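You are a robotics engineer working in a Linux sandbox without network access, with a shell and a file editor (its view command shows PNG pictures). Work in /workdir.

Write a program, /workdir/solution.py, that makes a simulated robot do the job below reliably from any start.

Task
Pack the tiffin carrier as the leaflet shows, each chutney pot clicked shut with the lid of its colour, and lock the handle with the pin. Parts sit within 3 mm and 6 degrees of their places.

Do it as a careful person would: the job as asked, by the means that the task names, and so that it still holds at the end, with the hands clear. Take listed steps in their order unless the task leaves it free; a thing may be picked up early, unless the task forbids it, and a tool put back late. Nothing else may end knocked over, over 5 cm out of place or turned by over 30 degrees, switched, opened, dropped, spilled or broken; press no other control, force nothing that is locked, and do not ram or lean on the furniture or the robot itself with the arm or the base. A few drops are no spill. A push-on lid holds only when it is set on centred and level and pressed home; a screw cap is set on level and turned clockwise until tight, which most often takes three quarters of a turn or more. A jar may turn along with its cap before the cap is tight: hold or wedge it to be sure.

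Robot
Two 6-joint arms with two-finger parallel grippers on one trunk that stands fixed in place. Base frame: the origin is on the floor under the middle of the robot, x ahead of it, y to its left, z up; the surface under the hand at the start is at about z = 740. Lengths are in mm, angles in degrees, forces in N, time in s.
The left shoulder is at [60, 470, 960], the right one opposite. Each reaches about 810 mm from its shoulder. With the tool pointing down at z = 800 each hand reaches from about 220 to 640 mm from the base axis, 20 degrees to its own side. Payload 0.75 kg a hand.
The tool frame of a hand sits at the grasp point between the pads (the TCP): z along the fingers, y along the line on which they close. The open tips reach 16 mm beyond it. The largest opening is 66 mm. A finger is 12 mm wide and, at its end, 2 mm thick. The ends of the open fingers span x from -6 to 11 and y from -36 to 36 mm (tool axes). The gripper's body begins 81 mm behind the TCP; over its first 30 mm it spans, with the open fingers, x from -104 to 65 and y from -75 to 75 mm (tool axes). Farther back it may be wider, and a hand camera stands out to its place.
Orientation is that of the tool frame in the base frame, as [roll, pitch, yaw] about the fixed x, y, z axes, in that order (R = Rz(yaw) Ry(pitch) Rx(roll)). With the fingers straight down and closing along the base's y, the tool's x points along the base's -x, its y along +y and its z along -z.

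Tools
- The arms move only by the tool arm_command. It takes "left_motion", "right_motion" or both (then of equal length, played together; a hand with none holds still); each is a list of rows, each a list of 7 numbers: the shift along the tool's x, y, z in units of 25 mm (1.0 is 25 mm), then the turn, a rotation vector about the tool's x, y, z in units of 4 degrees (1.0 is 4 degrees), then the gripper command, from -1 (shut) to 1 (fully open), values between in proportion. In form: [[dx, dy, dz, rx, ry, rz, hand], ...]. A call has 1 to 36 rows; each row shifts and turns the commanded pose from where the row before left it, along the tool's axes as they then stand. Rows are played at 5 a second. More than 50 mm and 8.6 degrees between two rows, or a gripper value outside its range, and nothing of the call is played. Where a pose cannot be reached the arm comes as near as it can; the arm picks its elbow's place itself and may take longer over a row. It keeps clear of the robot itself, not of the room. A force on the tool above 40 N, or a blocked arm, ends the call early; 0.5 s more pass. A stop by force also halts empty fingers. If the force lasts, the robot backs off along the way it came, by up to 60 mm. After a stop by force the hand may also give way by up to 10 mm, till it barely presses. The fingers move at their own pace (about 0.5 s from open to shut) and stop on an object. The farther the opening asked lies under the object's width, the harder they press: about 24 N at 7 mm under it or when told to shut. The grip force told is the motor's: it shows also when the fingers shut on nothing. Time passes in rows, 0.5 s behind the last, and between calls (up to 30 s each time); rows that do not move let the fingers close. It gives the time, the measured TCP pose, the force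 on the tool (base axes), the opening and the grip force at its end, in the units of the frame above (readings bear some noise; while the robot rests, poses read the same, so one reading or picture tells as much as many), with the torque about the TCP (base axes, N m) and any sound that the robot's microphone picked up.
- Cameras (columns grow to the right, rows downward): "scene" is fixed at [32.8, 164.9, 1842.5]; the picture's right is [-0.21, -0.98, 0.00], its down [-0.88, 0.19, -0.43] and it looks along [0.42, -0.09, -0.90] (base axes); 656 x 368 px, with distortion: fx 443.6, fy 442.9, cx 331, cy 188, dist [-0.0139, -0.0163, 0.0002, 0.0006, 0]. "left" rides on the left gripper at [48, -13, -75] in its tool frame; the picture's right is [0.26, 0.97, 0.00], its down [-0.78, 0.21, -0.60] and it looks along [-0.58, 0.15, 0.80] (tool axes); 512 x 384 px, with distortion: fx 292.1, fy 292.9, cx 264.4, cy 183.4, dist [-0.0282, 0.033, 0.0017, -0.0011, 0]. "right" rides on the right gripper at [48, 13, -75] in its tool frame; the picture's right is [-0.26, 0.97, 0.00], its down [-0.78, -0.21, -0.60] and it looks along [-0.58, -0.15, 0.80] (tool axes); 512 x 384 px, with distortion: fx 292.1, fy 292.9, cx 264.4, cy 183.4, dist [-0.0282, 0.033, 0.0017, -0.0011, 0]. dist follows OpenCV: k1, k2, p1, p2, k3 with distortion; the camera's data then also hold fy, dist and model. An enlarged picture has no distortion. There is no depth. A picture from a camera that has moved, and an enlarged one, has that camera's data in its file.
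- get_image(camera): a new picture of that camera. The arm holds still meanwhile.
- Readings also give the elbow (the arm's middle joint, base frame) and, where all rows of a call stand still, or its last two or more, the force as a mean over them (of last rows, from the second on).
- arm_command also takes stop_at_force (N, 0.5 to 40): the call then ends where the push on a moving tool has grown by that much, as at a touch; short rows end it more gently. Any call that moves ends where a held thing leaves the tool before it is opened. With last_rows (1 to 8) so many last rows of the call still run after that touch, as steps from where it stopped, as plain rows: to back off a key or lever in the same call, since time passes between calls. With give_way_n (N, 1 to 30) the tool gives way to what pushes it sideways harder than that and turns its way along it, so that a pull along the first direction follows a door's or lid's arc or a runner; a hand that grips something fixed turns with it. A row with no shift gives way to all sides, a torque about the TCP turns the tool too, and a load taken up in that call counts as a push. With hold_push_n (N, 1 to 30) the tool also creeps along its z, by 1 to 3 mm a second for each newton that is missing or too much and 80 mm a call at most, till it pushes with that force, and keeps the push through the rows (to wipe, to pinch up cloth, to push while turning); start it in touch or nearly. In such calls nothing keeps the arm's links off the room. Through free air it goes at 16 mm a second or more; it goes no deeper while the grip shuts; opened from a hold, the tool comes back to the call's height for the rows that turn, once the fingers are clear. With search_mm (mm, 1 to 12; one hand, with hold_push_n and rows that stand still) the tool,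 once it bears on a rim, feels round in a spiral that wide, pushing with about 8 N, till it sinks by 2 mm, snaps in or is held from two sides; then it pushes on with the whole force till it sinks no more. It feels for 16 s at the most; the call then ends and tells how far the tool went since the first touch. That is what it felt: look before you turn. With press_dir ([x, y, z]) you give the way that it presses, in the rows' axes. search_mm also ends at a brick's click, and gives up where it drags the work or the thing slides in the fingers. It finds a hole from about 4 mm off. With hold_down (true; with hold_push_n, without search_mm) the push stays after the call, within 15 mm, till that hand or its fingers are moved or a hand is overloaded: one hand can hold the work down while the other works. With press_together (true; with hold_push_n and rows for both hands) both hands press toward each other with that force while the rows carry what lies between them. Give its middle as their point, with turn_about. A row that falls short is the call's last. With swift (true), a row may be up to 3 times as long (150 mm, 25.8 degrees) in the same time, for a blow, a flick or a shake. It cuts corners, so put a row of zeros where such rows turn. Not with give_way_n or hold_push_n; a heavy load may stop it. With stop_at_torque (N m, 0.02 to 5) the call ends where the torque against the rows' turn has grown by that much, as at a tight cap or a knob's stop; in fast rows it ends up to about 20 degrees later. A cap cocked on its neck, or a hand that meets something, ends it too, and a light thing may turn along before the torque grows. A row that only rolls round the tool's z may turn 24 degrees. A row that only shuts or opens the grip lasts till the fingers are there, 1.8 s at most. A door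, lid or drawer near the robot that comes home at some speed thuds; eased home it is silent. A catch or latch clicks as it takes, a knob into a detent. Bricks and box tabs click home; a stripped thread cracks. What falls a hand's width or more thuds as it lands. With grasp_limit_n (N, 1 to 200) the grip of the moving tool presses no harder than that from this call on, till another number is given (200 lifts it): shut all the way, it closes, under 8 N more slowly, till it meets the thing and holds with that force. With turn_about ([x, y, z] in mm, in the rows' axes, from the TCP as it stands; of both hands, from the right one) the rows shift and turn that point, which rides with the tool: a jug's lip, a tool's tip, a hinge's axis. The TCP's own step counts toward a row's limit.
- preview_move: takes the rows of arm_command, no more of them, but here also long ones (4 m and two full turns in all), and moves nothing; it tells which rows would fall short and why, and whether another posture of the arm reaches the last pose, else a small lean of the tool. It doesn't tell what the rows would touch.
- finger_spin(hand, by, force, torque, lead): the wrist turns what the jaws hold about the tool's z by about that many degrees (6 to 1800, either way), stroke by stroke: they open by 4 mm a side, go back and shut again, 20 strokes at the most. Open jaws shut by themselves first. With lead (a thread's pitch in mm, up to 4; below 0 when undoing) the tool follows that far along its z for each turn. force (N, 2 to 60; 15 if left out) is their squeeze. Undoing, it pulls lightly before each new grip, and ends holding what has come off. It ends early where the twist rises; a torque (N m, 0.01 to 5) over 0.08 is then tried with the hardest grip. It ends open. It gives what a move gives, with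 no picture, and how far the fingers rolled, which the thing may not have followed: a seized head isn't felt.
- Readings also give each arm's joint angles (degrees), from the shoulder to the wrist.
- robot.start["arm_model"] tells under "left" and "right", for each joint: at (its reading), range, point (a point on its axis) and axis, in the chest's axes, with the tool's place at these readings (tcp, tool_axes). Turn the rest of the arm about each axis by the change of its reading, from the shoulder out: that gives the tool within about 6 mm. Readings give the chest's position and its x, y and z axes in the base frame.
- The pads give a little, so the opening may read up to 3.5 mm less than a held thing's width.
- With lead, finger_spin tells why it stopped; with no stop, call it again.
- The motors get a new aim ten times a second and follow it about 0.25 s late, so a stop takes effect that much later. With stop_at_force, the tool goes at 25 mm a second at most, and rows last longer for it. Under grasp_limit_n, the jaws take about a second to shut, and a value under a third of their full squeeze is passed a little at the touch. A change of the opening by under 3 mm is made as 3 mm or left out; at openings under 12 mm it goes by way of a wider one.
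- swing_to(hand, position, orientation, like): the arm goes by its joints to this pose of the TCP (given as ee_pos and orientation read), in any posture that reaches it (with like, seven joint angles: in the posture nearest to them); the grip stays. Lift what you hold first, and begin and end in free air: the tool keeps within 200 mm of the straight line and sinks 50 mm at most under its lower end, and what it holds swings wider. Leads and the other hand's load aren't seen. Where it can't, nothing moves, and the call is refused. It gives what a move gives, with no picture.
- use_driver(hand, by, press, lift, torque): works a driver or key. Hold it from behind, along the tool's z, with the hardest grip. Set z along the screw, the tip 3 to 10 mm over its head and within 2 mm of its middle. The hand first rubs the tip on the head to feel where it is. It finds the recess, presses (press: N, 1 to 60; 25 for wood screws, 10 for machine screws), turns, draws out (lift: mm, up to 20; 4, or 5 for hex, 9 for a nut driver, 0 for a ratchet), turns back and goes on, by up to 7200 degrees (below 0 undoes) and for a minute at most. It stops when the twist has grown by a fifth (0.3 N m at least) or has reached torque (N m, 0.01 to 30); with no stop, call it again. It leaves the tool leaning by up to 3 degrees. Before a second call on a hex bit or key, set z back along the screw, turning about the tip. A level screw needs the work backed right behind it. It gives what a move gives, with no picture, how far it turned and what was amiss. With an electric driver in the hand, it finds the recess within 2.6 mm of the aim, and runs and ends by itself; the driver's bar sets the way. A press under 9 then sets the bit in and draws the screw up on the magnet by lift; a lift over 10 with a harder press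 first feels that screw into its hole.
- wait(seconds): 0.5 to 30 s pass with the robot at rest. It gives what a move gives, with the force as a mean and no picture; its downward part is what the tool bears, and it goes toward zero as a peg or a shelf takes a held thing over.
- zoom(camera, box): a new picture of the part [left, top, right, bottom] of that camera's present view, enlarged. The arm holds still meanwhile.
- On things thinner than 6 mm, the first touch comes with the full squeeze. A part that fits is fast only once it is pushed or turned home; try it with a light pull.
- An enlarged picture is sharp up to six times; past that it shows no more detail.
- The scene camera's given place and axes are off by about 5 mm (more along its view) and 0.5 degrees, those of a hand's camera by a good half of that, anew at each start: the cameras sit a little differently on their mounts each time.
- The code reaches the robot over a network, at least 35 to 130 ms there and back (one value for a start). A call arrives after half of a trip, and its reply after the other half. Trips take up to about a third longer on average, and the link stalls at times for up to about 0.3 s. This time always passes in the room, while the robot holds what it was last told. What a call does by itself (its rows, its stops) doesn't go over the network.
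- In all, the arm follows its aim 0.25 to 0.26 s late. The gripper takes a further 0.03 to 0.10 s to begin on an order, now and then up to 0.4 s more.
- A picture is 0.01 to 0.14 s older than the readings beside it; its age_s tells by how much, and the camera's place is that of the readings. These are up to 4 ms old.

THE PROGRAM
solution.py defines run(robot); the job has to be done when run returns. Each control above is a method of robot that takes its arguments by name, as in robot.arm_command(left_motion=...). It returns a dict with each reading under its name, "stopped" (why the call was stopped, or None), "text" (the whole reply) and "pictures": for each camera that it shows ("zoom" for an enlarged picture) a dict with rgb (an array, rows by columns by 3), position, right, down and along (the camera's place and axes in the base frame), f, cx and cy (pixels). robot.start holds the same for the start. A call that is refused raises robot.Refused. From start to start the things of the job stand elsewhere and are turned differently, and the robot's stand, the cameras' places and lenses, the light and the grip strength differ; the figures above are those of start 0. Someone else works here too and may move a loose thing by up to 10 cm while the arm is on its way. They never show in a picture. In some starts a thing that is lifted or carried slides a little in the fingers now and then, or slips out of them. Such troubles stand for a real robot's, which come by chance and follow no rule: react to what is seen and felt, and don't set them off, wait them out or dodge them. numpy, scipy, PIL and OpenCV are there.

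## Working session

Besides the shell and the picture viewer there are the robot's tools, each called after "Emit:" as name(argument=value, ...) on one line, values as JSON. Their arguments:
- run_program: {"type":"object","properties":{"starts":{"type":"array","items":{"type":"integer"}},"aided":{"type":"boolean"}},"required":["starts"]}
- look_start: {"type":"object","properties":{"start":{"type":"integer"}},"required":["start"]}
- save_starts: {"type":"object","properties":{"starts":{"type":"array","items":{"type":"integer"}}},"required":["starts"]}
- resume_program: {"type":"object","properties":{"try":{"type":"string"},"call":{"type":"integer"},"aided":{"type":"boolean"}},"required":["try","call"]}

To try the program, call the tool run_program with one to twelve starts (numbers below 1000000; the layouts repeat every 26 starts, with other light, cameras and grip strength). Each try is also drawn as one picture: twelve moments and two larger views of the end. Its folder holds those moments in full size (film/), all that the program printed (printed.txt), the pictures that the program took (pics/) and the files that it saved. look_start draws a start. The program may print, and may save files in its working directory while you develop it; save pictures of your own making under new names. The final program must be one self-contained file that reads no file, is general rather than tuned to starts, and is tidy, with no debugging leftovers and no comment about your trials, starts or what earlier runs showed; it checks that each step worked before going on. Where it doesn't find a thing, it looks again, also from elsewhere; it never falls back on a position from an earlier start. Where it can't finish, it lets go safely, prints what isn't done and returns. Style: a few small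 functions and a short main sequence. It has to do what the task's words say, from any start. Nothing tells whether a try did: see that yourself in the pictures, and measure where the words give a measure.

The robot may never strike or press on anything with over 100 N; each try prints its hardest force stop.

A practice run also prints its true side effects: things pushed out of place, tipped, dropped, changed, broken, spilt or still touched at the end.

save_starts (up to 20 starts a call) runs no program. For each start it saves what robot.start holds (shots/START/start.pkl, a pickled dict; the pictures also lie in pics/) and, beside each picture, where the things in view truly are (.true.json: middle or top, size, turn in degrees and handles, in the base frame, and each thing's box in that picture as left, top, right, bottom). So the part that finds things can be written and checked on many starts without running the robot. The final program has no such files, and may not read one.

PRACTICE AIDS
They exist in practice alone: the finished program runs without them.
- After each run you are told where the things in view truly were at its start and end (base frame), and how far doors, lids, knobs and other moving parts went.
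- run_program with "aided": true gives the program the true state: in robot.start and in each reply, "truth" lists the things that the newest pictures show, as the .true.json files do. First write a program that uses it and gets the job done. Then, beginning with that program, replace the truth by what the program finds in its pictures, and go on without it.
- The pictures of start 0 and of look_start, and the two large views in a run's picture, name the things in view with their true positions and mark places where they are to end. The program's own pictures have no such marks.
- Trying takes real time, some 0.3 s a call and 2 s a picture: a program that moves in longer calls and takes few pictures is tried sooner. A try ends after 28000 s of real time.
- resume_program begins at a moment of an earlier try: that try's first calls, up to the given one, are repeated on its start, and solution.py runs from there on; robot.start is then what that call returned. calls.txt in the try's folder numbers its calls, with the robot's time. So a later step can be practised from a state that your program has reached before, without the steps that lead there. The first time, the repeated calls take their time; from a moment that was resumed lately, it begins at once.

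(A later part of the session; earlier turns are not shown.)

```bash
cd /workdir && cat src/h_*.py src/i_*.py src/j_*.py
```

```text
# ---------------------------------------------------------------- looking

def tour(world, arm):
    """Pictures of the table from all round, taken by this arm."""
    views = []
    for q in SURVEY:
        arm.travel(arm.mirrored(q))
        views.append(arm.look())
    arm.travel(arm.mirrored(PARK))
    return views


def survey(world):
    """Calibrates the arms, finds the kit and maps the rest."""
    for arm in world.arms:
        arm.resync()
    world.helper.travel(world.helper.mirrored(PARK))
    views = tour(world, world.packer) + tour(world, world.helper)
    pairs = match_features(views)
    calibrate(world.arms, views, lambda _: epipolar_misses(views, pairs), [24, 16, 12, 8, 6, 4, 3, 2, 1.5, 1, .7, .5, .5])
    identify(world, views)
    refine(world, views, pairs)
    identify(world, views)
    if world.carrier.pose is None:
        raise Trouble("the carrier is not in sight")
    map_clutter(world, views)


def park(world, arm):
    if abs(arm.wish - arm.mirrored(PARK)).max() > 1:
        route(world, arm, arm.mirrored(PARK))


def look_at(world, arm, point, distance, slant=Z):
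    """A view of this point, taken with the empty hand."""
    route(world, arm, vantage(world, arm, point, distance, slant))
    arm.set_jaws(WIDEST)
    return arm.look()


def past_load(view):
    """The view with what the hand holds marked as hiding the rest."""
    arm, past = view.arm, copy.copy(view)
    shape = arm.load.shape.rough
    past.cover(carry(arm.tool(view.q) @ arm.hold, shape.hull if shape is TIN else shape.corners), 2.0)
    return past


def into_tin(world, view):
    """The view of what is inside the uppermost tin."""
    return view.through(carry(world.top().pose, disc(RIM - 3, RIM_HEIGHT)))


def far_apart(A, B, mm, degrees):
    return np.linalg.norm((A - B)[:3, 3]) > mm or np.linalg.norm(twist(inv(A) @ B)) > degrees


def sight(view, thing):
    """Corrects where a loose thing lies by this view; raises Trouble if it is not about where it was."""
    shape = thing.shape
    pose, share = fit([view], shape, thing.pose, np.minimum(shape.freedom, [6, 6, 1.5, 0, 2, 5]), reach=6.0)
    if not convincing(shape, share) or far_apart(thing.pose, pose, 9, 10):
        raise Trouble(f"the {thing.name} is not where it was")
    thing.pose = pose


def sight_stack(world, view, doubt):
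    """Corrects where the carrier stands, within about this doubt; raises Trouble if the view shows it gone."""
    top = world.top()
    shape = top.shape.plain() if top.shape is HANDLE else top.shape
    pose, share = fit([view], shape, top.pose, [doubt, doubt, 1, 0, 0, doubt / 2 * bool(top.shape.period)], reach=2 * doubt + 1)
    if convincing(shape, share):
        world.move_stack(top, pose)
    elif share < 0.2 and len(edge_marks(view, shape, top.pose, 1.0)) > 25:
        raise Trouble("the carrier is not where it was")
    if top.shape in (LID, HANDLE):
        pose, share = fit([view], POSTS, world.carrier.pose, [1, 1, 0.7, 0, 0, 0.5], reach=2.2)
        if convincing(POSTS, share):
            world.move_stack(world.carrier, pose)


def sight_load(arm, view, fresh=False):
    """Corrects how the load sits in the fingers by this view; raises Trouble if it is gone or far askew.

    Unless the grip is fresh, what was measured before stands till a view clearly shows something else.
    """
    tool, thing, shape = arm.tool(view.q), arm.load, arm.load.shape
    if not arm.holding():
        raise Trouble(f"the {thing.name} is not in the hand")
    if shape in (ROLL, LADDOO):
        shape = shape.squashed(inv(arm.hold) @ np.diag([1, np.clip(arm.opening / arm.plan.grip.width, 0.7, 1), 1, 1]) @ arm.hold)
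    elif shape in (LID, HANDLE, PIN) and inside(arm.world, tool @ arm.hold, 200) and not fresh:
        shape = shape.plain()
    pads, kept = tool @ shift([2, 0, 14]), tool @ arm.hold
    fitted = lambda slid: fit([view], shape, nudge(kept, slid, pads), [2, 1, 2, 3, 6, 2], pads, reach=6.0)
    options = [fitted(np.zeros(6)), (kept, support([view], shape, kept) + (0 if fresh else 0.1))]
    if not convincing(shape, max(share for _, share in options) - 0.2):
        for x, z, pitch in itertools.product((-5, 0, 5), (0, 5), (-20, -10, 0, 10, 20)):
            T, share = fitted(np.array([x, 0, z, 0, pitch, 0]))
            options += [(T, share - 0.15)] * int(convincing(shape, share - 0.15))
    T, share = max(options, key=lambda pair: pair[1])
    if not convincing(shape, share + 0.12):
        raise Trouble(f"the {thing.name} sits badly in the hand")
    thing.pose, arm.hold = T, inv(tool) @ T


def look_round(world, point):
    """Views of this point from above and from two sides, by the arm that is nearer to it."""
    arm, other = sorted(world.arms, key=lambda arm: np.linalg.norm(arm.shoulder - point))
    park(world, other)
    inward = unit((arm.shoulder - point) * [1, 1, 0])
    return [look_at(world, arm, point, 300, Z + 0.2 * inward + side * np.cross(Z, inward)) for side in (0.35, 0, -0.35)]


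def look_all_over(world):
    views = []
    for arm in world.arms:
        park(world, arm)
    for arm in world.arms:
        arm.set_jaws(WIDEST)
        views += tour(world, arm)
    return views


def find_carrier(world):
    """Looks for the carrier where it was, and then all over the table."""
    top = world.top()
    shape, z = BASE if top is world.carrier else top.shape, top.pose[2, 3]
    for look in (lambda: look_round(world, carry(top.pose, shape.middle)), lambda: look_all_over(world)):
        views = look()
        pose, share = fit(views_of(views, shape, top.pose), top.shape, top.pose, [5, 5, 1, 0, 0, 4])
        if world.of(LID)[0].packed:
            return sight_stack(world, views[1], 2.0)
        for T in [] if convincing(shape, share) else candidates(views, shape, 1, [], z=z):
            T = turn_to_posts(views, T) if shape is BASE else T
            pose, share = min(alike(top.shape, T), key=lambda P: np.linalg.norm(twist(inv(top.pose) @ P))), 1.0
        if convincing(shape, share):
            return world.move_stack(top, pose)
    raise Trouble("the carrier is not in sight")


def find_again(world, thing):
    """Looks for a loose thing about where it was last, in the carrier, and then all over the table."""
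    shape, last, top, thing.pose = thing.shape, thing.pose, world.top(), None
    if last is not None and not inside(world, last, 110):
        identify(world, look_round(world, np.r_[last[:2, 3], TABLE]))
    if thing.pose is None:
        views = look_round(world, carry(top.pose, TIN.middle))
        area = top.pose[:2, 3] - 50, top.pose[:2, 3] + 50
        for height in np.array([0, 12, 24]) + (TIN_FLOOR + shape.rest if shape.size < 45 else SEAT if top is world.carrier else PITCH):
            others = [] if shape.size > 45 else [carry(one.pose, one.shape.middle) for one in world.things[7:]
                                                 if one.packed and one.pose[2, 3] > top.pose[2, 3]]
            for T in candidates(views, shape, 1, others, area, top.pose[2, 3] + height) if thing.pose is None else ():
                thing.pose = fit(views, shape, T, [3, 3, 4, 6, 6, 6], reach=4.0)[0]
        identify(world, views)
    if thing.pose is None:
        identify(world, look_all_over(world))


# ---------------------------------------------------------------- taking and setting down

class Target:
    """Where a part is to go: a pose in the frame of the thing that is to bear it, or else on the table."""

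    def __init__(self, place, base=None):
        self.place, self.base = place, base

    def pose(self):
        return self.base.pose @ self.place if self.base else self.place


def approach(world, arm, way):
    """Takes the hand to the outer end of a way that it is to go in by."""
    route(world, arm, arm.toward(way[-1]))
    arm.resync()
    arm.settle(way[-1], 3.0, 6.0)
    arm.way = way


def withdraw(arm):
    """Draws the hand out from wherever it is on its way in."""
    way, arm.way, arm.wish = arm.way, [], arm.q.copy()
    gone = lambda T: np.linalg.norm((T - way[0])[:3, 3])
    rest = [T for T in way if gone(T) > gone(arm.tool()) + 3]
    for stops, mm in ((rest[:1], 4.0), (rest[1:], 10.0)):
        if stops:
            arm.line(*stops, mm=mm, dither=0)


def take(world, plan, thing):
    """Takes the thing as planned, looking at it twice on the way, and lifts it."""
    arm, grip, thing.pose = plan.arm, plan.grip, plan.source
    along = lambda offsets: [shift(offset) @ thing.pose @ grip.pose for offset in offsets]
    offsets, packed = way_in(world, thing.pose, grip, plan.way), inside(world, thing.pose)
    look = lambda: sight_stack(world, arm.look(), 2.0) if packed else sight(arm.look(), thing)
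    arm.jaws = WIDEST
    approach(world, arm, along(offsets))
    look()
    arm.jaws = grip.width + (4 if packed else 9)
    arm.line(*along(offsets)[-2:0:-1])
    arm.settle(along(offsets)[1], 1.2, 4.0)
    look()
    arm.way = along(offsets)
    arm.line(arm.way[0], mm=5.0)
    for _ in range(3):
        if 1.5 < abs(arm.miss()[2]) < 7:
            arm.line(shift(Z * arm.miss()[2] / 2) @ arm.way[0])
            arm.wish = arm.toward(arm.way[0])
    if np.linalg.norm(arm.miss()) > 7:
        raise Trouble(f"something is in the way at the {thing.name}")
    arm.set_jaws(0, grip.force)
    arm.load, arm.plan, arm.hold, arm.way = thing, plan, inv(arm.tool()) @ thing.pose, along(plan.way)
    withdraw(arm)
    sight_load(arm, arm.look())


class Placing:
    """The way by which the load in this hand goes to a target, kept up to date by looking."""

    def __init__(self, world, arm, target):
        self.world, self.arm, self.target, thing = world, arm, target, arm.load
        self.grip = copy.copy(arm.plan.grip)
        self.grip.pose, self.grip.drop = inv(arm.hold), self.grip.drop if target.base else min(self.grip.drop, 1)
        near = around(world.obstacles(thing), target.pose()[:3, 3], 350)
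        _, pose, self.offsets = rate(world, arm, thing, self.grip, target.pose(), near, False, 4.0, -2.0)
        if pose is None:
            raise Trouble(f"the {thing.name} cannot be set down as it is held")
        self.variant = inv(target.pose()) @ pose
        approach(world, arm, [self.tool(offset) for offset in self.offsets])

    def tool(self, offset=0 * Z):
        return shift(offset + Z * self.grip.drop) @ self.target.pose() @ self.variant @ inv(self.arm.hold)

    def align(self):
        """Looks at the load, at the carrier, and at the pot if that is to bear the load."""
        view, base = self.arm.look(), self.target.base
        sight_load(self.arm, view)
        sight_stack(self.world, past_load(view), 1.5)
        if base.shape in POTS.values():
            pose, share = fit([into_tin(self.world, past_load(view))], base.shape, base.pose, [0.7, 0.7, 0.3, 0, 0, 0], reach=2.0)
            base.pose = pose if convincing(base.shape, share) else base.pose
        self.arm.way = [self.tool(offset) for offset in self.offsets]


def lower(arm, T, brink, play, along):
    """Lowers the load from its brink to the tool pose T; where it bears too early, it tries beside that."""
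    across = np.cross(Z, along)
    for aside in (0 * along, 1.5 * along, -1.5 * along, 1.5 * across, -1.5 * across, 3 * along, -3 * along):
        arm.settle(shift(aside + Z * brink) @ T)
        for height in [brink - 15, 12, 0] if brink > 30 else [brink - 15, 0] if brink > 15 else [0]:
            stop = shift(aside + Z * height) @ T
            arm.line(stop, *[arm.tool(arm.pressing(arm.toward(stop), 2.5))] * (height == 0), mm=6.0)
            if (arm.tool() - T)[2, 3] > (height + 6 if height else play):
                break
        else:
            return
        brink = brink if height else min(brink, (arm.tool() - T)[2, 3] + 8)
    raise Trouble(f"the {arm.load.name} does not go down into its place")


def release(arm, fall=0.0):
    """Lets go of the load and draws the hand back."""
    arm.set_jaws(max(arm.plan.grip.width + 4, 12))
    arm.load.pose, arm.load = shift(-Z * fall) @ arm.tool() @ arm.hold, None
    arm.way = [shift((arm.tool() - arm.way[0])[:3, 3] * [1, 1, 0]) @ T for T in arm.way]
    withdraw(arm)


def lay_down(world, arm, pose):
    """Lays the load down at this pose outside the carrier."""
    placing = Placing(world, arm, Target(pose))
    arm.line(*arm.way[-2:0:-1], placing.tool(), mm=5.0)
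    release(arm, placing.grip.drop)


def put(world, arm, target):
    """Sets the load into the carrier, lets go and draws back."""
    shape, placing = arm.load.shape, Placing(world, arm, target)
    tips = world.carrier.pose[2, 3] + POST_TOP - target.pose()[2, 3]
    brink = tips - 30 if shape in TINS else tips + 7 if shape is HANDLE else 13
    placing.align()
    arm.line(*(placing.tool(offset) for offset in placing.offsets[::-1] if offset[2] > max(brink, 24) + 5),
             placing.tool(Z * max(brink, 24)))
    placing.align()
    if placing.grip.drop:
        arm.line(placing.tool(Z * 6), mm=5.0)
        arm.settle(placing.tool(), 0.8, 2.5)
    else:
        lower(arm, placing.tool(), brink, 8 if shape in CAPS.values() else 4.5, world.carrier.pose[:3, 0])
    if shape is TINS[0] and np.linalg.norm(pull := nearer(world, arm)) >= 10:
        before = arm.tool()
        arm.line(shift(pull) @ arm.tool(arm.wish), mm=3.0)
        pulled = shift((arm.tool() - before)[:3, 3] * [1, 1, 0])
        world.move_stack(world.carrier, pulled @ world.carrier.pose)
    release(arm, placing.grip.drop)


def click_shut(world, arm, cap):
    """Presses a lid home on its pot with the closed fingers, as gently as will do."""
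    top, best = cap.pose @ shift(Z * 9.5), (2.5, None, None)
    near = around(world.obstacles(cap), top[:3, 3], 250)
    for lean, tilt in itertools.product(range(-30, 46, 10), range(-30, 31, 10)):
        grip = Grip(np.eye(4), 16, lean, 0, 0, tilt)
        tips = carry(grip.pose, box([-4, 8], [0], [16]))
        grip.pose = shift(-tips[tips[:, 2] < tips[:, 2].min() + 0.1].mean(0)) @ grip.pose
        risk, pose, offsets = rate(world, arm, cap, grip, top, near, False, best[0] - 3 * grip.cost)
        best = best if pose is None else (risk + 3 * grip.cost, pose @ grip.pose, offsets)
    _, T, offsets = best
    if T is None:
        raise Trouble(f"the fingers do not reach the {cap.name}")
    arm.set_jaws(0, 10)
    approach(world, arm, [shift(offset) @ T for offset in offsets])
    arm.line(*arm.way[-2:0:-1])
    arm.settle(shift(Z * 12) @ T)
    arm.line(T, mm=4.0)
    clicked = any(arm.press(newtons) for newtons in (12, 22, 32))
    withdraw(arm)
    return clicked


def insert_pin(world, arm, target):
    """Pushes the pin through both uprights."""
    placing = Placing(world, arm, target)
    out = unit(placing.offsets[-1])
    placing.align()
    for depth in (156, 152, 135, 80, 20, 10, 0):
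        arm.settle(placing.tool(out * depth), 0.7, 0.8) if depth in (152, 20) else arm.line(placing.tool(out * depth), mm=4.0)
        placing.align()
    arm.way = [arm.tool() @ shift(-Z * back) for back in (0, 20, 50)]
    release(arm)


# ---------------------------------------------------------------- the job

def leaflet(world):
    """The leaflet's steps in their order: which kind of part goes where."""
    carrier, ribbed, wells, quartered = world.things[:4]
    yield TINS[0], Target(shift(Z * SEAT), carrier)
    for y in (LANE, -LANE, 0):
        yield ROLL, Target(shift([0, y, TIN_FLOOR + ROLL.rest]), ribbed)
    yield TINS[1], Target(shift(Z * PITCH), ribbed)
    for colour, x in (("green", -WELL), ("green", WELL), ("red", 0)):
        yield POTS[colour], Target(shift([x, 0, TIN_FLOOR]), wells)
    for colour in ("green", "red"):
        for pot in world.of(POTS[colour]):
            yield CAPS[colour], Target(shift(Z * CAP_HEIGHT), pot)
    yield TINS[2], Target(shift(Z * PITCH), wells)
    for x, y in itertools.product((-QUARTER, QUARTER), repeat=2):
        yield LADDOO, Target(shift([x, y, TIN_FLOOR + LADDOO.rest]), quartered)
    yield LID, Target(shift(Z * PITCH), quartered)
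    yield HANDLE, Target(shift(Z * HANDLE_HEIGHT), carrier)
    yield PIN, Target(shift(Z * HOLE_HEIGHT), carrier)


def inspect(world, arm, thing, target):
    """Looks at a part that has been set into the carrier; raises Trouble unless it sits in its place."""
    shape = thing.shape
    view = look_at(world, arm, carry(target.pose(), shape.middle), 240)
    if shape not in (*TINS, LID):
        sight_stack(world, view, 3.0)
    view = into_tin(world, view) if shape.size < 45 else view
    thing.pose, share = fit([view], shape, target.pose(), [4, 4, 3, 3, 3, 3 * bool(shape.period)], reach=7.0)
    off = inv(target.pose()) @ thing.pose
    tilt, lift, aside = np.linalg.norm(twist(off)[:2]), off[2, 3], np.linalg.norm(off[:2, 3])
    if not convincing(shape, share) or tilt > 5 or lift > 4.5 or aside > 5:
        raise Trouble(f"the {thing.name} does not sit in its place")
    thing.pose = upright([*thing.pose[:2, 3], target.pose()[2, 3]], yaw_of(thing.pose))
    if shape in TINS:
        world.move_stack(target.base, thing.pose @ inv(target.place))


def move(world, thing, target):
    """Makes the next move of a thing: into its place, or to a spot where it can be taken better."""
    plan = plan_for(world, thing, goal := target.pose())
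    arm = plan.arm
    park(world, world.helper if arm is world.packer else world.packer)
    take(world, plan, thing)
    if plan.target is not goal:
        lay_down(world, arm, plan.target)
        arm.set_jaws(WIDEST)
        return sight(arm.look(), thing)
    (insert_pin if thing.shape is PIN else put)(world, arm, target)
    if thing.shape in CAPS.values():
        thing.pose = target.pose()
        click_shut(world, arm, thing)
    inspect(world, arm, thing, target)
    thing.packed = True


def empty_hands(world):
    """Draws both hands out, and lays what one of them holds back where it was taken."""
    for arm in world.arms:
        for _ in range(3):
            try:
                if arm.load and not arm.holding():
                    arm.load.pose, arm.load = arm.tool() @ arm.hold, None
                withdraw(arm)
                if arm.load:
                    lay_down(world, arm, arm.plan.source)
                break
            except Trouble as why:
                print(why)


def pack(world, shape, target):
    """Brings one part of this kind into its place; after trouble it looks again and tries anew."""
    troubles = 0
    for _ in range(12):
        loose = sorted((thing for thing in world.of(shape) if not thing.packed), key=lambda thing: (
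            np.inf if thing.pose is None else 0 if inside(world, thing.pose) else np.linalg.norm(thing.pose[:3, 3] - world.packer.shoulder)))
        thing = loose[0]
        try:
            if thing.pose is None:
                raise Trouble(f"the {thing.name} is not in sight")
            move(world, thing, target)
        except Trouble as why:
            print(why)
            troubles += 1
            empty_hands(world)
            if troubles > 4:
                break
            find_again(world, thing)
            find_carrier(world)
        if thing.packed:
            return
    raise Trouble(f"the {shape.name} is not packed")
```

```bash
cd /workdir && cat dev/harness.py dev/e1.py dev/e2.py dev/h.py dev/mk.sh dev/sub.py dev/t13.py dev/v.py dev/v2.py dev/m.py dev/p.py; ls runs
```

```text
# ================================================================ DEV
import pickle, time, os
np.set_printoptions(suppress=True, precision=1, linewidth=200)
LOG=dict(fits=[],moves=[],notes=[])
class Count:
    def __init__(s,r): s.r=r; s.n=0; s.start=r.start; s.Refused=r.Refused; s.last=r.start
    def __getattr__(s,k):
        f=getattr(s.r,k)
        def g(**kw):
            s.n+=1; out=f(**kw)
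            if 'time_s' in out and 'left_ee_pos' in out: s.last=out
            for l in out['text'].split('\n'):
                if any(a in l.lower() for a in ('heard',)): note('  SOUND',l[:150],[k for k in out if 'sound' in k])
            return out
        return g
def note(*a):
    t=' '.join(f'{x:.2f}' if isinstance(x,float) else str(x) for x in a); LOG['notes'].append(f'[{ROBOT.n+BASE_CALL}] '+t)
def state(w):
    k=lambda t: None if t is None else w.things.index(t)
    return dict(cal=[a.calibration for a in w.arms],things=[(t.pose,t.packed) for t in w.things],clutter=w.clutter,ground=w.ground,
      arms=[dict(wish=a.wish,command=a.command,bias=a.bias,jaws=a.jaws,hold=a.hold,way=a.way,plan=None if a.plan is None else dict(source=a.plan.source,way=a.plan.way,grip=a.plan.grip.__dict__),load=k(a.load)) for a in w.arms])
def restore(w,s):
    for a,c,d in zip(w.arms,s['cal'],s['arms']):
        a.calibration=c; a.__dict__.update(d); a.load=None if d['load'] is None else w.things[d['load']]
        if d['plan']: a.plan=Plan.__new__(Plan); a.plan.__dict__.update(d['plan']); a.plan.arm=a; a.plan.grip=Grip.__new__(Grip); a.plan.grip.__dict__.update(d['plan']['grip'])
    for t,(p,k) in zip(w.things,s['things']): t.pose,t.packed=p,k
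    w.clutter,w.ground=s['clutter'],s['ground']
def checkpoint(w,tag):
    s=state(w); s['tag']=tag; s['call']=ROBOT.n+BASE_CALL; s['key']=key(ROBOT.last)
    pickle.dump(s,open(f'ck_{ROBOT.n+BASE_CALL:04d}.pkl','wb')); note('checkpoint',tag,'t',ROBOT.last.get('time_s'))
def key(r): return np.r_[r['left_ee_pos'],r['right_ee_pos'],r['time_s']] if 'left_ee_pos' in r else np.zeros(7)
def resumed(w):
    global BASE_CALL
    if ROBOT.start['time_s']<1: return None
    import glob
    best=min(((np.abs(s['key']-key(ROBOT.start)).sum(),f) for f in sorted(glob.glob('/workdir/runs/*/ck_*.pkl'))[-400:] for s in [pickle.load(open(f,'rb'))]),key=lambda p:p[0])
    s=pickle.load(open(best[1],'rb')); restore(w,s); BASE_CALL=s['call']; print('resumed',s['tag'],round(best[0],1)); return s['tag']
BASE_CALL=0; WATCH=[False]
_fit=fit
def fit(views,shape,T,sigma=None,about=None,reach=8.0):
    out=_fit(views,shape,T,sigma,about,reach)
    if WATCH[0] and len(views)<=3 and sigma is not None:
        LOG['fits'].append(dict(n=ROBOT.n+BASE_CALL,views=[{k:v for k,v in w.__dict__.items() if k not in('arm','smooth','clear')}|dict(clear=w.clear>0.5,side=w.arm.side,tool=w.arm.tool(w.q)) for w in views],name=shape.name,pieces=shape.pieces,slack=shape.slack,T0=T,T=out[0],share=out[1],sigma=sigma,about=about))
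        A=T if about is None else about; d=inv(A)@out[0]@inv(T)@A
        note(f'  fit#{len(LOG["fits"])-1}',shape.name,'hand' if about is not None else '',out[1],(out[0]-T)[:3,3] if about is None else d[:3,3],twist(d))
    return out
_follow=Arm.follow
def follow(self,path,dither=0.0,**o):
    try: _follow(self,path,dither,**o)
    finally: LOG['moves'].append(dict(n=ROBOT.n+BASE_CALL,side=self.side,wish=self.wish,q=self.q,cmd=self.command,bias=self.bias,rows=len(path),dither=float(np.max(dither)),miss=self.miss(),load=self.load.name if self.load else None,force=self.reply[self.name+'_contact_force'],torque=self.reply[self.name+'_wrist_torque']))
Arm.follow=follow
_jaws=Arm.set_jaws
def set_jaws(self,opening,force=200.0):
    m=self.miss(); _jaws(self,opening,force); note('  jaws',float(opening),'->',float(self.opening),'F',float(self.reply[self.name+'_finger_force']),'miss',m,self.miss())
Arm.set_jaws=set_jaws
def truth_of(name):
    return [t for t in (ROBOT.last.get('truth') or []) if name.replace('-',' ').split()[0] in t['name']]
def dump():
    pickle.dump(LOG,open('log.pkl','wb')); open('notes.txt','w').write('\n'.join(LOG['notes'])+'\n')
def print(*a,_p=print): note('PRINT',*a); _p(*a) if a and str(a[0])[:5] in('calls','EXC','resum') else None
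def run(robot):
    global ROBOT
    ROBOT=Count(robot); w=World(ROBOT); t=time.time()
    try: experiment(w,resumed(w))
    except Exception as e:
        import traceback; print('EXC',traceback.format_exc()[-500:])
    finally: dump(); print(f'calls {ROBOT.n} real {time.time()-t:.0f} cpu {time.process_time():.0f}')
_plan_for=plan_for
def plan_for(w,th,target):
    p=_plan_for(w,th,target); G=p.grip.pose
    note('PLAN',th.name,p.arm.name,p.risk,f'l{np.degrees(np.arcsin(-G[2,0])):.0f} t{np.degrees(np.arcsin(G[2,1])):.0f} d{p.grip.drop:.0f}',th.pose[:3,3],'->',p.target[:3,3]); return p
_press=Arm.press
def press(self,n):
    T=self.tool(); r=_press(self,n); note('  press',n,r,(self.tool()-T)[:3,3]); return r
Arm.press=press
_lower=lower
def lower(arm,T,brink,play,along):
    n=ROBOT.n
    try: _lower(arm,T,brink,play,along)
    finally: note('  lower calls',ROBOT.n-n,(arm.tool()-T)[:3,3])
_nearer=nearer
def nearer(w,a): d=_nearer(w,a); note('  nearer',d); return d
_take=take
def take(w,plan,th): _take(w,plan,th); plan.arm.resync(); checkpoint(w,'holding '+th.name)
_inspect=inspect
def inspect(w,arm,th,tg):
    try: _inspect(w,arm,th,tg)
    finally:
        f=LOG['fits'][-1]; off=inv(f['T0'])@f['T']; T=ROBOT.last.get('truth') or []
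        C=[t for t in T if t['name']=='tiffin carrier']; tr=[]
        for t in T if C else []:
            d=carry(inv(upright([*C[0]['centre'][:2],740],C[0]['yaw']+180)),t['centre'])
            if np.hypot(*d[:2])<70 and t['name'][:5]==th.name[:5].replace('handl','carry').replace('pin','tiffi'): tr.append((d.round().tolist(),t['yaw']-C[0]['yaw'],t['tilt']))
        note('SEEN',th.name,off[:3,3],twist(off),f['share'],tr)
def experiment(w,tag):
    if not tag: survey(w); checkpoint(w,'survey')
    WATCH[0]=True; done=sum(t.packed for t in w.things)-1
    for k,(shape,tg) in enumerate(leaflet(w)):
        if k<done: continue
        for a in w.arms:
            if a.load:
                th=a.load; (insert_pin if shape is PIN else put)(w,a,tg)
                if shape in CAPS.values(): th.pose=tg.pose(); click_shut(w,a,th)
                inspect(w,a,th,tg); th.packed=True; break
        else: pack(w,shape,tg)
        w.packer.resync(); checkpoint(w,shape.name); dump()
def tz(tag,arm):
    T=ROBOT.last.get('truth') or []; r=arm.reply
    note(tag,arm.tool()[:3,3],'F',r[arm.name+'_contact_force'],[(t['name'],t['centre'],t['tilt']) for t in T if 'pot' in t['name'] and t['centre'][2]>790])
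def save(v,name): LOG.setdefault('pics',{})[name]={k:x for k,x in v.__dict__.items() if k not in('arm','smooth','clear')}|dict(clear=v.clear>0.5,side=v.arm.side,tool=v.arm.tool(v.q))
def push(arm,n,rows=10):
    d=arm.tool()[:3,:3].T@-Z
    arm.read(ROBOT.arm_command(**{arm.name+'_motion':[[0,0,0,0,0,0,2*arm.jaws/66-1]]*rows},hold_push_n=n,press_dir=d.tolist()))
    note('TEXT',[l for l in arm.reply['text'].split('\n') if not l.startswith(('right','left_j','left_el','chest'))])
def experiment(w,tag):
    WATCH[0]=True; steps=list(leaflet(w))
    if 'lid' in tag:
        arm=w.packer; th=arm.load; tg=steps[8][1]; put(w,arm,tg); th.pose=tg.pose()
        side=lambda: look_at(w,arm,carry(th.pose,th.shape.middle),170,Z-0.8*X)
        save(side(),'rest'); tz('rest',arm)
        def press(self,n):
            tz('before',self); push(self,n); tz(f'push {n}',self); self.command=self.q-sag(self.q); self.wish=self.q.copy(); self.resync(); return False
        Arm.press=press
        click_shut(w,arm,th); save(side(),'pushed'); tz('pushed',arm)
        th.pose=tg.pose(); p=Plan(w,arm,th,th.pose,th.pose); take(w,p,th); save(arm.look(),'lifted'); tz('lifted',arm)
    else:
        th=w.of(PIN)[0]; tg=steps[-1][1]; p=plan_for(w,th,tg.pose()); arm=p.arm; park(w,w.packer); take(w,p,th); save(arm.look(),'lifted')
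        pl=Placing(w,arm,tg); out=unit(pl.offsets[-1]); pl.align(); save(arm.look(),'170')
        for d in (156,135,80,25,5,0):
            arm.settle(pl.tool(out*d),0.7,1.0) if d in(156,25) else arm.line(pl.tool(out*d),mm=4.0)
            v=arm.look(); save(v,str(d)); uv=v.project(carry(w.carrier.pose,[[0,0,155]]))[0]; uv=np.clip(uv,[128,96],[384,288]); save(arm.look([*(uv-[128,96]),*(uv+[128,96])]),f'{d}z')
            note(d,arm.miss(),[(t['name'],t['centre'],t['yaw'],t['tilt']) for t in ROBOT.last.get('truth') or [] if 'pin' in t['name'] or 'carrier' in t['name']])
        arm.way=[arm.tool()@shift(-Z*b) for b in (0,20,50)]; release(arm); inspect(w,arm,th,tg)
# development helpers
import sys,pickle,time,glob,os; sys.path.insert(0,'/workdir/dev')
for _f in sorted(glob.glob('/workdir/src/[a-y]_*.py')): exec(compile(open(_f).read(),_f,'exec'))
from sheet import sheet
np.set_printoptions(suppress=True,precision=2,linewidth=220)
def load(path):
    D=pickle.load(open(path,'rb'))
    class R: start=D['start']
    arms={h:Arm(R,h) for h in('left','right')}; views=[]; truth={}
    for e in D['views']:
        A=arms[e['arm']]; A.q=e['q']; A.opening=e['opening']; views.append(View(A,e['pic']))
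        for t in e['truth'] or []: truth[(t['name'],tuple(t['centre']))]=t
    return arms,views,list(truth.values())
def ortho(v,T,w,h,s,grid=10,img=None):
    Xg,Yg=np.meshgrid(np.arange(-w*s,w*s)/s,-np.arange(-h*s,h*s)/s); uv=v.project(carry(T,np.dstack([Xg,Yg,0*Xg]))).astype(np.float32)
    im=cv2.remap(v.rgb if img is None else img,uv[...,0],uv[...,1],cv2.INTER_CUBIC)
    return gridded(im,w,h,s,grid) if grid else im
def gridded(im,w,h,s,grid):
    im=np.ascontiguousarray(im.astype(np.uint8)); ov=im.copy()
    for k in range(-int(w//grid),int(w//grid)+1):
        x=int(round((k*grid+w)*s)); cv2.line(ov,(x,0),(x,im.shape[0]),(0,255,255) if k else (255,0,0)); cv2.putText(im,str(k*grid),(x+1,im.shape[0]-4),0,0.35,(255,255,0))
    for k in range(-int(h//grid),int(h//grid)+1):
        y=int(round((h-k*grid)*s)); cv2.line(ov,(0,y),(im.shape[1],y),(0,255,255) if k else (255,0,0)); cv2.putText(im,str(k*grid),(1,y-2),0,0.35,(255,255,0))
    return cv2.addWeighted(im,0.7,ov,0.3,0)
def loadc(st,run='012'):
    arms,V,truth=load(f'/workdir/runs/{run}_start{st}/survey.pkl'); c,P=pickle.load(open(f'/workdir/runs/{run}_start{st}/cal.pkl','rb'))
    for a,x in zip(arms.values(),c): a.calibration=x
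    for v in V: v.place()
    return arms,V,truth,P

def draw(v,things,scale=1,crop=None):
    im=cv2.resize(v.rgb,None,fx=scale,fy=scale,interpolation=cv2.INTER_CUBIC) if scale!=1 else v.rgb.copy()
    for sh,T in things:
        m=edge_marks(v,sh,T,2.0); near=2*sh.slack+max(.25,.7*v.pixel(carry(T,sh.middle)))
        for a,r in zip(v.project(carry(T,m[:,:3])),m):
            cv2.circle(im,tuple(np.round(((a+.5)*scale-.5)*16).astype(int)),16,(0,255,255) if r[8] and abs(r[7])<near else (255,0,255),-1,cv2.LINE_AA,4)
    return im

def loadw(st,run='012'):
    D=pickle.load(open(f'/workdir/runs/{run}_start{st}/survey.pkl','rb'))
    class R: start=D['start']
    w=World(R); restore(w,pickle.load(open(f'/workdir/runs/{run}_start{st}/world.pkl','rb'))); return w
def state(w): return dict(cal=[a.calibration for a in w.arms],things=[(t.pose,t.packed) for t in w.things],clutter=w.clutter,ground=w.ground)
def restore(w,s):
    for a,c in zip(w.arms,s['cal']): a.calibration=c
    for t,(p,k) in zip(w.things,s["things"]): t.pose,t.packed=p,k or t.shape is CARRIER
    w.clutter,w.ground=s['clutter'],s['ground']
def topmap(w,s=0.5):
    im=np.full((int(760*s),int(1440*s),3),255,np.uint8); px=lambda p:(int((800-p[1])*s),int((920-p[0])*s))
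    for p in w.ground: cv2.circle(im,px(p),1,(240,220,190),-1)
    O=w.obstacles()
    for p in O[np.argsort(O[:,2])]:
        c=cv2.applyColorMap(np.uint8([[np.clip((p[2]+p[3]-740)*1.3,0,255)]]),cv2.COLORMAP_JET)[0,0][::-1].tolist()
        cv2.circle(im,px(p),max(1,int(p[3]*s)),c,-1)
    return im
def use(name): exec(open(f'/workdir/dev/{name}.py').read().split('\nif __name__')[0],globals())
#!/bin/bash
cd /workdir; cat src/[a-y]_*.py dev/harness.py "$@" > solution.py; python3 -m py_compile solution.py
def sub(path,*pairs):
    p='/workdir/src/'+path; s=open(p).read()
    for a,b in pairs:
        assert s.count(a)==1,(s.count(a),a); s=s.replace(a,b)
    open(p,'w').write(s)
def span_(path,start,end,new):
    p='/workdir/src/'+path; s=open(p).read(); a=s.index(start); b=s.index(end,a+1) if end else len(s)
    open(p,'w').write(s[:a]+new+s[b:])
exec(open('/workdir/dev/h.py').read())
def desc(p):
    G=p.grip.pose; return f'{p.arm.name[0]}{p.risk:.2f} l{np.degrees(np.arcsin(-G[2,0])):.0f} t{np.degrees(np.arcsin(G[2,1])):.0f} d{p.grip.drop:.0f}'
if __name__=='__main__':
  for st in map(int,sys.argv[1:]):
    w=loadw(st); C=w.carrier.pose; out=[]; t=time.time()
    for shape,tg in leaflet(w):
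        th=min((x for x in w.of(shape) if not x.packed),key=lambda x:np.linalg.norm(x.pose[:3,3]-w.packer.shoulder))
        target=tg.pose(); o=th.name[:3]+th.name[-3]+':'
        for k in range(4):
            try: p=plan_for(w,th,target)
            except Trouble as e: o+=' FAIL'; break
            o+=' '+desc(p); th.pose=p.target
            if p.target is target: break
            o+=f'>{p.target[0,3]:.0f},{p.target[1,3]:.0f}'
        th.pose=target; th.packed=True; out.append(o)
    print('start',st,C[:2,3].round(),f'{time.time()-t:.0f}s',' | '.join(out),flush=True)
# usage: v.py run_dir cols scale fit#...   draws logged fits
exec(open('/workdir/dev/h.py').read())
def mkview(d):
    v=View.__new__(View); v.__dict__.update(d); v.clear=d['clear'].astype(np.float32); v.smooth=cv2.GaussianBlur(v.rgb.astype(np.float32),(0,0),0.7); return v
def mkshape(f): return Shape(f['name'],f['pieces'],slack=f['slack'])
def logs(run): return pickle.load(open(f'/workdir/runs/{run}/log.pkl','rb'))
if __name__=='__main__':
    L=logs(sys.argv[1]); ims=[]; sc=float(sys.argv[3])
    for k in sys.argv[4:]:
        f=L['fits'][int(k)]; ims.append(draw(mkview(f['views'][-1]),[(mkshape(f),f['T'])],sc))
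    sheet(ims,'/workdir/tmp/a.png',int(sys.argv[2]),labels=sys.argv[4:])
# usage: v2.py cols scale run:fit[:0]...
exec(open('/workdir/dev/v.py').read().split('\nif __name__')[0])
ims=[];C={}
for k in sys.argv[3:]:
    r,i,*z=k.split(':'); L=C.setdefault(r,None) or logs(r); C[r]=L; f=L['fits'][int(i)]
    ims.append(draw(mkview(f['views'][-1]),[(mkshape(f),f['T0' if z else 'T'])],float(sys.argv[2])))
sheet(ims,'/workdir/tmp/a.png',int(sys.argv[1]),labels=[a[4:] for a in sys.argv[3:]])
exec(open('/workdir/dev/h.py').read()); use('v')
L=logs(sys.argv[1]); a,b=map(int,sys.argv[2:4])
for m in L['moves']:
    if a<=m['n']<=b: print(m['n'],int(m['side']),m['rows'],round(m['dither'],1),m['wish'].round(0),'e',(m['q']-m['cmd']-sag(m['q'])),'b',m['bias'][1:3],'miss',m['miss'].round(1),np.array(m['force']).round(0))
# usage: p.py run cols scale names...
exec(open('/workdir/dev/v.py').read().split('\nif __name__')[0])
L=logs(sys.argv[1]); sc=float(sys.argv[3])
sheet([cv2.resize(L['pics'][k]['rgb'],(int(512*sc),int(384*sc)),interpolation=cv2.INTER_AREA) for k in sys.argv[4:]],'/workdir/tmp/a.png',int(sys.argv[2]),labels=sys.argv[4:])
001_start0
003_start0
004_start0
005_start0
005_start2
005_start7
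006_start0
006_start3
007_start0
007_start3
008_start0
008_start3
009_start0
010_start0
011_start0
012_start0
012_start1
012_start10
012_start11
012_start2
012_start4
012_start5
012_start8
013_start1
013_start8
014_start1
015_start1
016_start1
016_start2
016_start5
017_start0
018_start0
018_start5
019_start0
019_start1
019_start2
019_start5
020_start1
021_start1
```

View /workdir/start0/pics/000_scene.png

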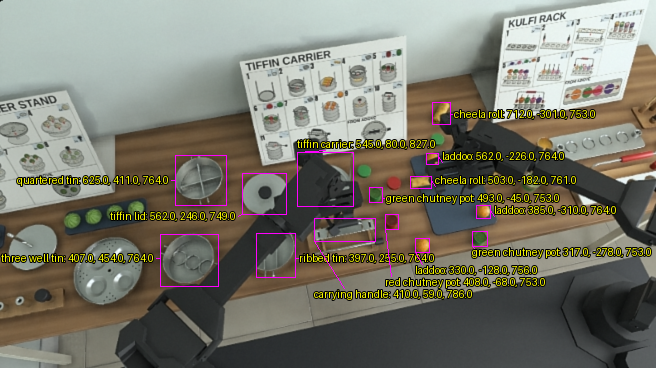

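```bash
cd /workdir && cp -r src bak/v4 && ls runs/019_start1 runs/021_start1 runs/020_start1 | head -70; cat runs/021_start1/notes.txt | cut -c1-260 | tail -50
```

```text
runs/019_start1:
calls.txt
ck_0069.pkl
ck_0082.pkl
ck_0101.pkl
ck_0116.pkl
ck_0139.pkl
ck_0156.pkl
ck_0171.pkl
ck_0194.pkl
ck_0210.pkl
ck_0224.pkl
ck_0247.pkl
ck_0264.pkl
ck_0278.pkl
ck_0297.pkl
ck_0310.pkl
ck_0327.pkl
ck_0340.pkl
ck_0370.pkl
ck_0384.pkl
ck_0408.pkl
ck_0436.pkl
ck_0450.pkl
ck_0475.pkl
ck_0503.pkl
ck_0518.pkl
ck_0545.pkl
ck_0560.pkl
ck_0592.pkl
ck_0605.pkl
ck_0624.pkl
ck_0639.pkl
ck_0656.pkl
ck_0670.pkl
ck_0693.pkl
ck_0709.pkl
ck_0724.pkl
ck_0749.pkl
ck_0764.pkl
ck_0778.pkl
ck_0801.pkl
ck_0816.pkl
ck_0831.pkl
ck_0846.pkl
ck_0860.pkl
ck_0878.pkl
ck_0892.pkl
ck_0937.pkl
ck_0998.pkl
ck_1052.pkl
film
film.png
log.pkl
notes.txt
pics
printed.txt
solution.py

runs/020_start1:
calls.txt
film
film.png
log.pkl
notes.txt
pics
printed.txt
solution.py

runs/021_start1:
[897]   fit#5 pin hand 0.27 [ 3.6 -0.3  1. ] [-0.  -0.5  0.4]
[897]   fit#6 pin hand 0.31 [ 4.2 -0.2  1.1] [ 0.3 -4.3  0.9]
[897]   fit#7 pin hand 0.32 [ 2.8 -0.4  2.2] [1.5 0.9 1.7]
[897]   fit#8 pin hand 0.29 [ 2.1 -0.8  1.1] [-0.3  4.9  0.5]
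[897]   fit#9 pin hand 0.20 [ 1.7 -0.5 -1.8] [ 0.   1.8 -0. ]
[897]   fit#10 pin hand 0.20 [ 2.4 -0.6 -1.1] [ 0.  -1.4  0.5]
[897]   fit#11 pin hand 0.24 [ 3.8 -0.4 -2. ] [ 0.2 -6.   0.8]
[897]   fit#12 pin hand 0.31 [ 0.6 -0.8  0. ] [ 1.3 -0.3  1.6]
[897]   fit#13 pin hand 0.22 [-0.  -0.8 -0.5] [-0.3  2.2  0.1]
[897]   fit#14 pin hand 0.26 [-1.6 -0.2  0.6] [-0.1  3.4  0.1]
[897]   fit#15 pin hand 0.28 [-1.1 -0.3  0.6] [0.1 1.6 0.8]
[897]   fit#16 pin hand 0.33 [-0.  -0.2 -0.1] [ 0.7 -0.6  1.4]
[897]   fit#17 pin hand 0.36 [ 1.1 -0.  -1.2] [ 1.3 -5.1  1.4]
[897]   fit#18 pin hand 0.32 [ 2.1  0.1 -2.5] [-1.8 -8.6 -1.3]
[897]   fit#19 pin hand 0.25 [-2.5 -0.3 -3.4] [-0.1  3.   0.2]
[897]   fit#20 pin hand 0.27 [-1.7 -0.3 -3.4] [0.  0.7 0.6]
[897]   fit#21 pin hand 0.32 [-0.5 -0.3 -3.9] [ 0.4 -4.8  0.8]
[897]   fit#22 pin hand 0.32 [-0.5 -0.6 -1.2] [ 1.4 -2.6  1.4]
[897]   fit#23 pin hand 0.30 [ 0.4 -0.2 -0.1] [-0.2  0.5 -0.1]
[897]   fit#24 pin hand 0.05 [ 1.2 -0.2  0.4] [-0.  -0.4 -0.4]
[897]   fit#25 pin hand 0.08 [-2.  -0.4 -1.7] [-0.3  2.4  0.1]
[897]   fit#26 pin hand 0.38 [-3.5 -0.1 -1.2] [1.  5.9 1.5]
[897]   fit#27 pin hand 0.44 [-2.6  0.1 -3. ] [1.5 0.3 1.6]
[897]   fit#28 pin hand 0.28 [-1.6  0.4 -0.6] [-0.2  4.1 -0.2]
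[897]   fit#29 pin hand 0.06 [ 0.3 -0.4 -0.2] [ 0.  -0.4 -0.1]
[897]   fit#30 pin hand 0.07 [ 0.9 -0.7 -0.1] [ 0.2 -0.8  0.5]
[897]   fit#31 pin hand 0.08 [ 1.1 -1.1 -0.2] [ 0.7 -0.5  0.7]
[897]   fit#32 pin hand 0.13 [ 0.  -0.7 -0.3] [ 1.8 -1.3  1.5]
[897]   fit#33 pin hand 0.35 [-3.5 -0.1 -1.6] [0.3 3.8 0.1]
[897]   fit#34 uprights  0.61 [-0.4  0.1  0.1] [ 0.   0.  -0.1]
[903] 156 [-0.   0.8  0.3] [('tiffin carrier', [511.0, 192.0, 827.0], -90.0, 0), ('tiffin pin', [512.0, 24.0, 900.0], 180.0, 90)]
[906] 135 [-0.9  1.3  0.8] [('tiffin carrier', [512.0, 192.0, 827.0], -90.0, 0), ('tiffin pin', [512.0, 45.0, 900.0], -179.0, 90)]
[909] 80 [ 0.4  0.5 -0.1] [('tiffin carrier', [512.0, 192.0, 827.0], -90.0, 0), ('tiffin pin', [511.0, 100.0, 900.0], 180.0, 91)]
[914] 25 [-0.1  0.4  0.7] [('tiffin carrier', [512.0, 192.0, 827.0], -90.0, 0), ('tiffin pin', [511.0, 155.0, 900.0], -180.0, 91)]
[917] 5 [-0.2  0.2  0.9] [('tiffin carrier', [512.0, 192.0, 827.0], -90.0, 0), ('tiffin pin', [512.0, 176.0, 900.0], 180.0, 91)]
[920] 0 [-0.   0.2  1.3] [('tiffin carrier', [512.0, 192.0, 827.0], -90.0, 0), ('tiffin pin', [512.0, 181.0, 900.0], -180.0, 90)]
[921]   jaws 22.00 -> 21.60 F 0.10 miss [-0.   0.2  1.3] [-0.   0.1  1. ]
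[925]   jaws 66.00 -> 65.70 F 0.00 miss [ 0.5 -0.5  6.4] [ 0.2 -0.2  4.1]
[926]   fit#35 uprights  0.72 [ 0.2  0.6 -0.3] [ 0.   0.  -0.7]
[926]   fit#36 pin  0.21 [-0.1 -0.2 -1. ] [0.1 0.3 1.2]
[926] PRINT EXC File "solution.py", line 1573, in run
    try: experiment(w,resumed(w))
         ~~~~~~~~~~^^^^^^^^^^^^^^
  File "solution.py", line 1603, in experiment
    arm.way=[arm.tool()@shift(-Z*b) for b in (0,20,50)]; release(arm); inspect(w,arm,th,tg)
                                                                       ~~~~~~~^^^^^^^^^^^^^
  File "solution.py", line 1448, in inspect
    raise Trouble(f"the {thing.name} does not sit in its place")
<run_path>.Trouble: the pin does not sit in its place
```

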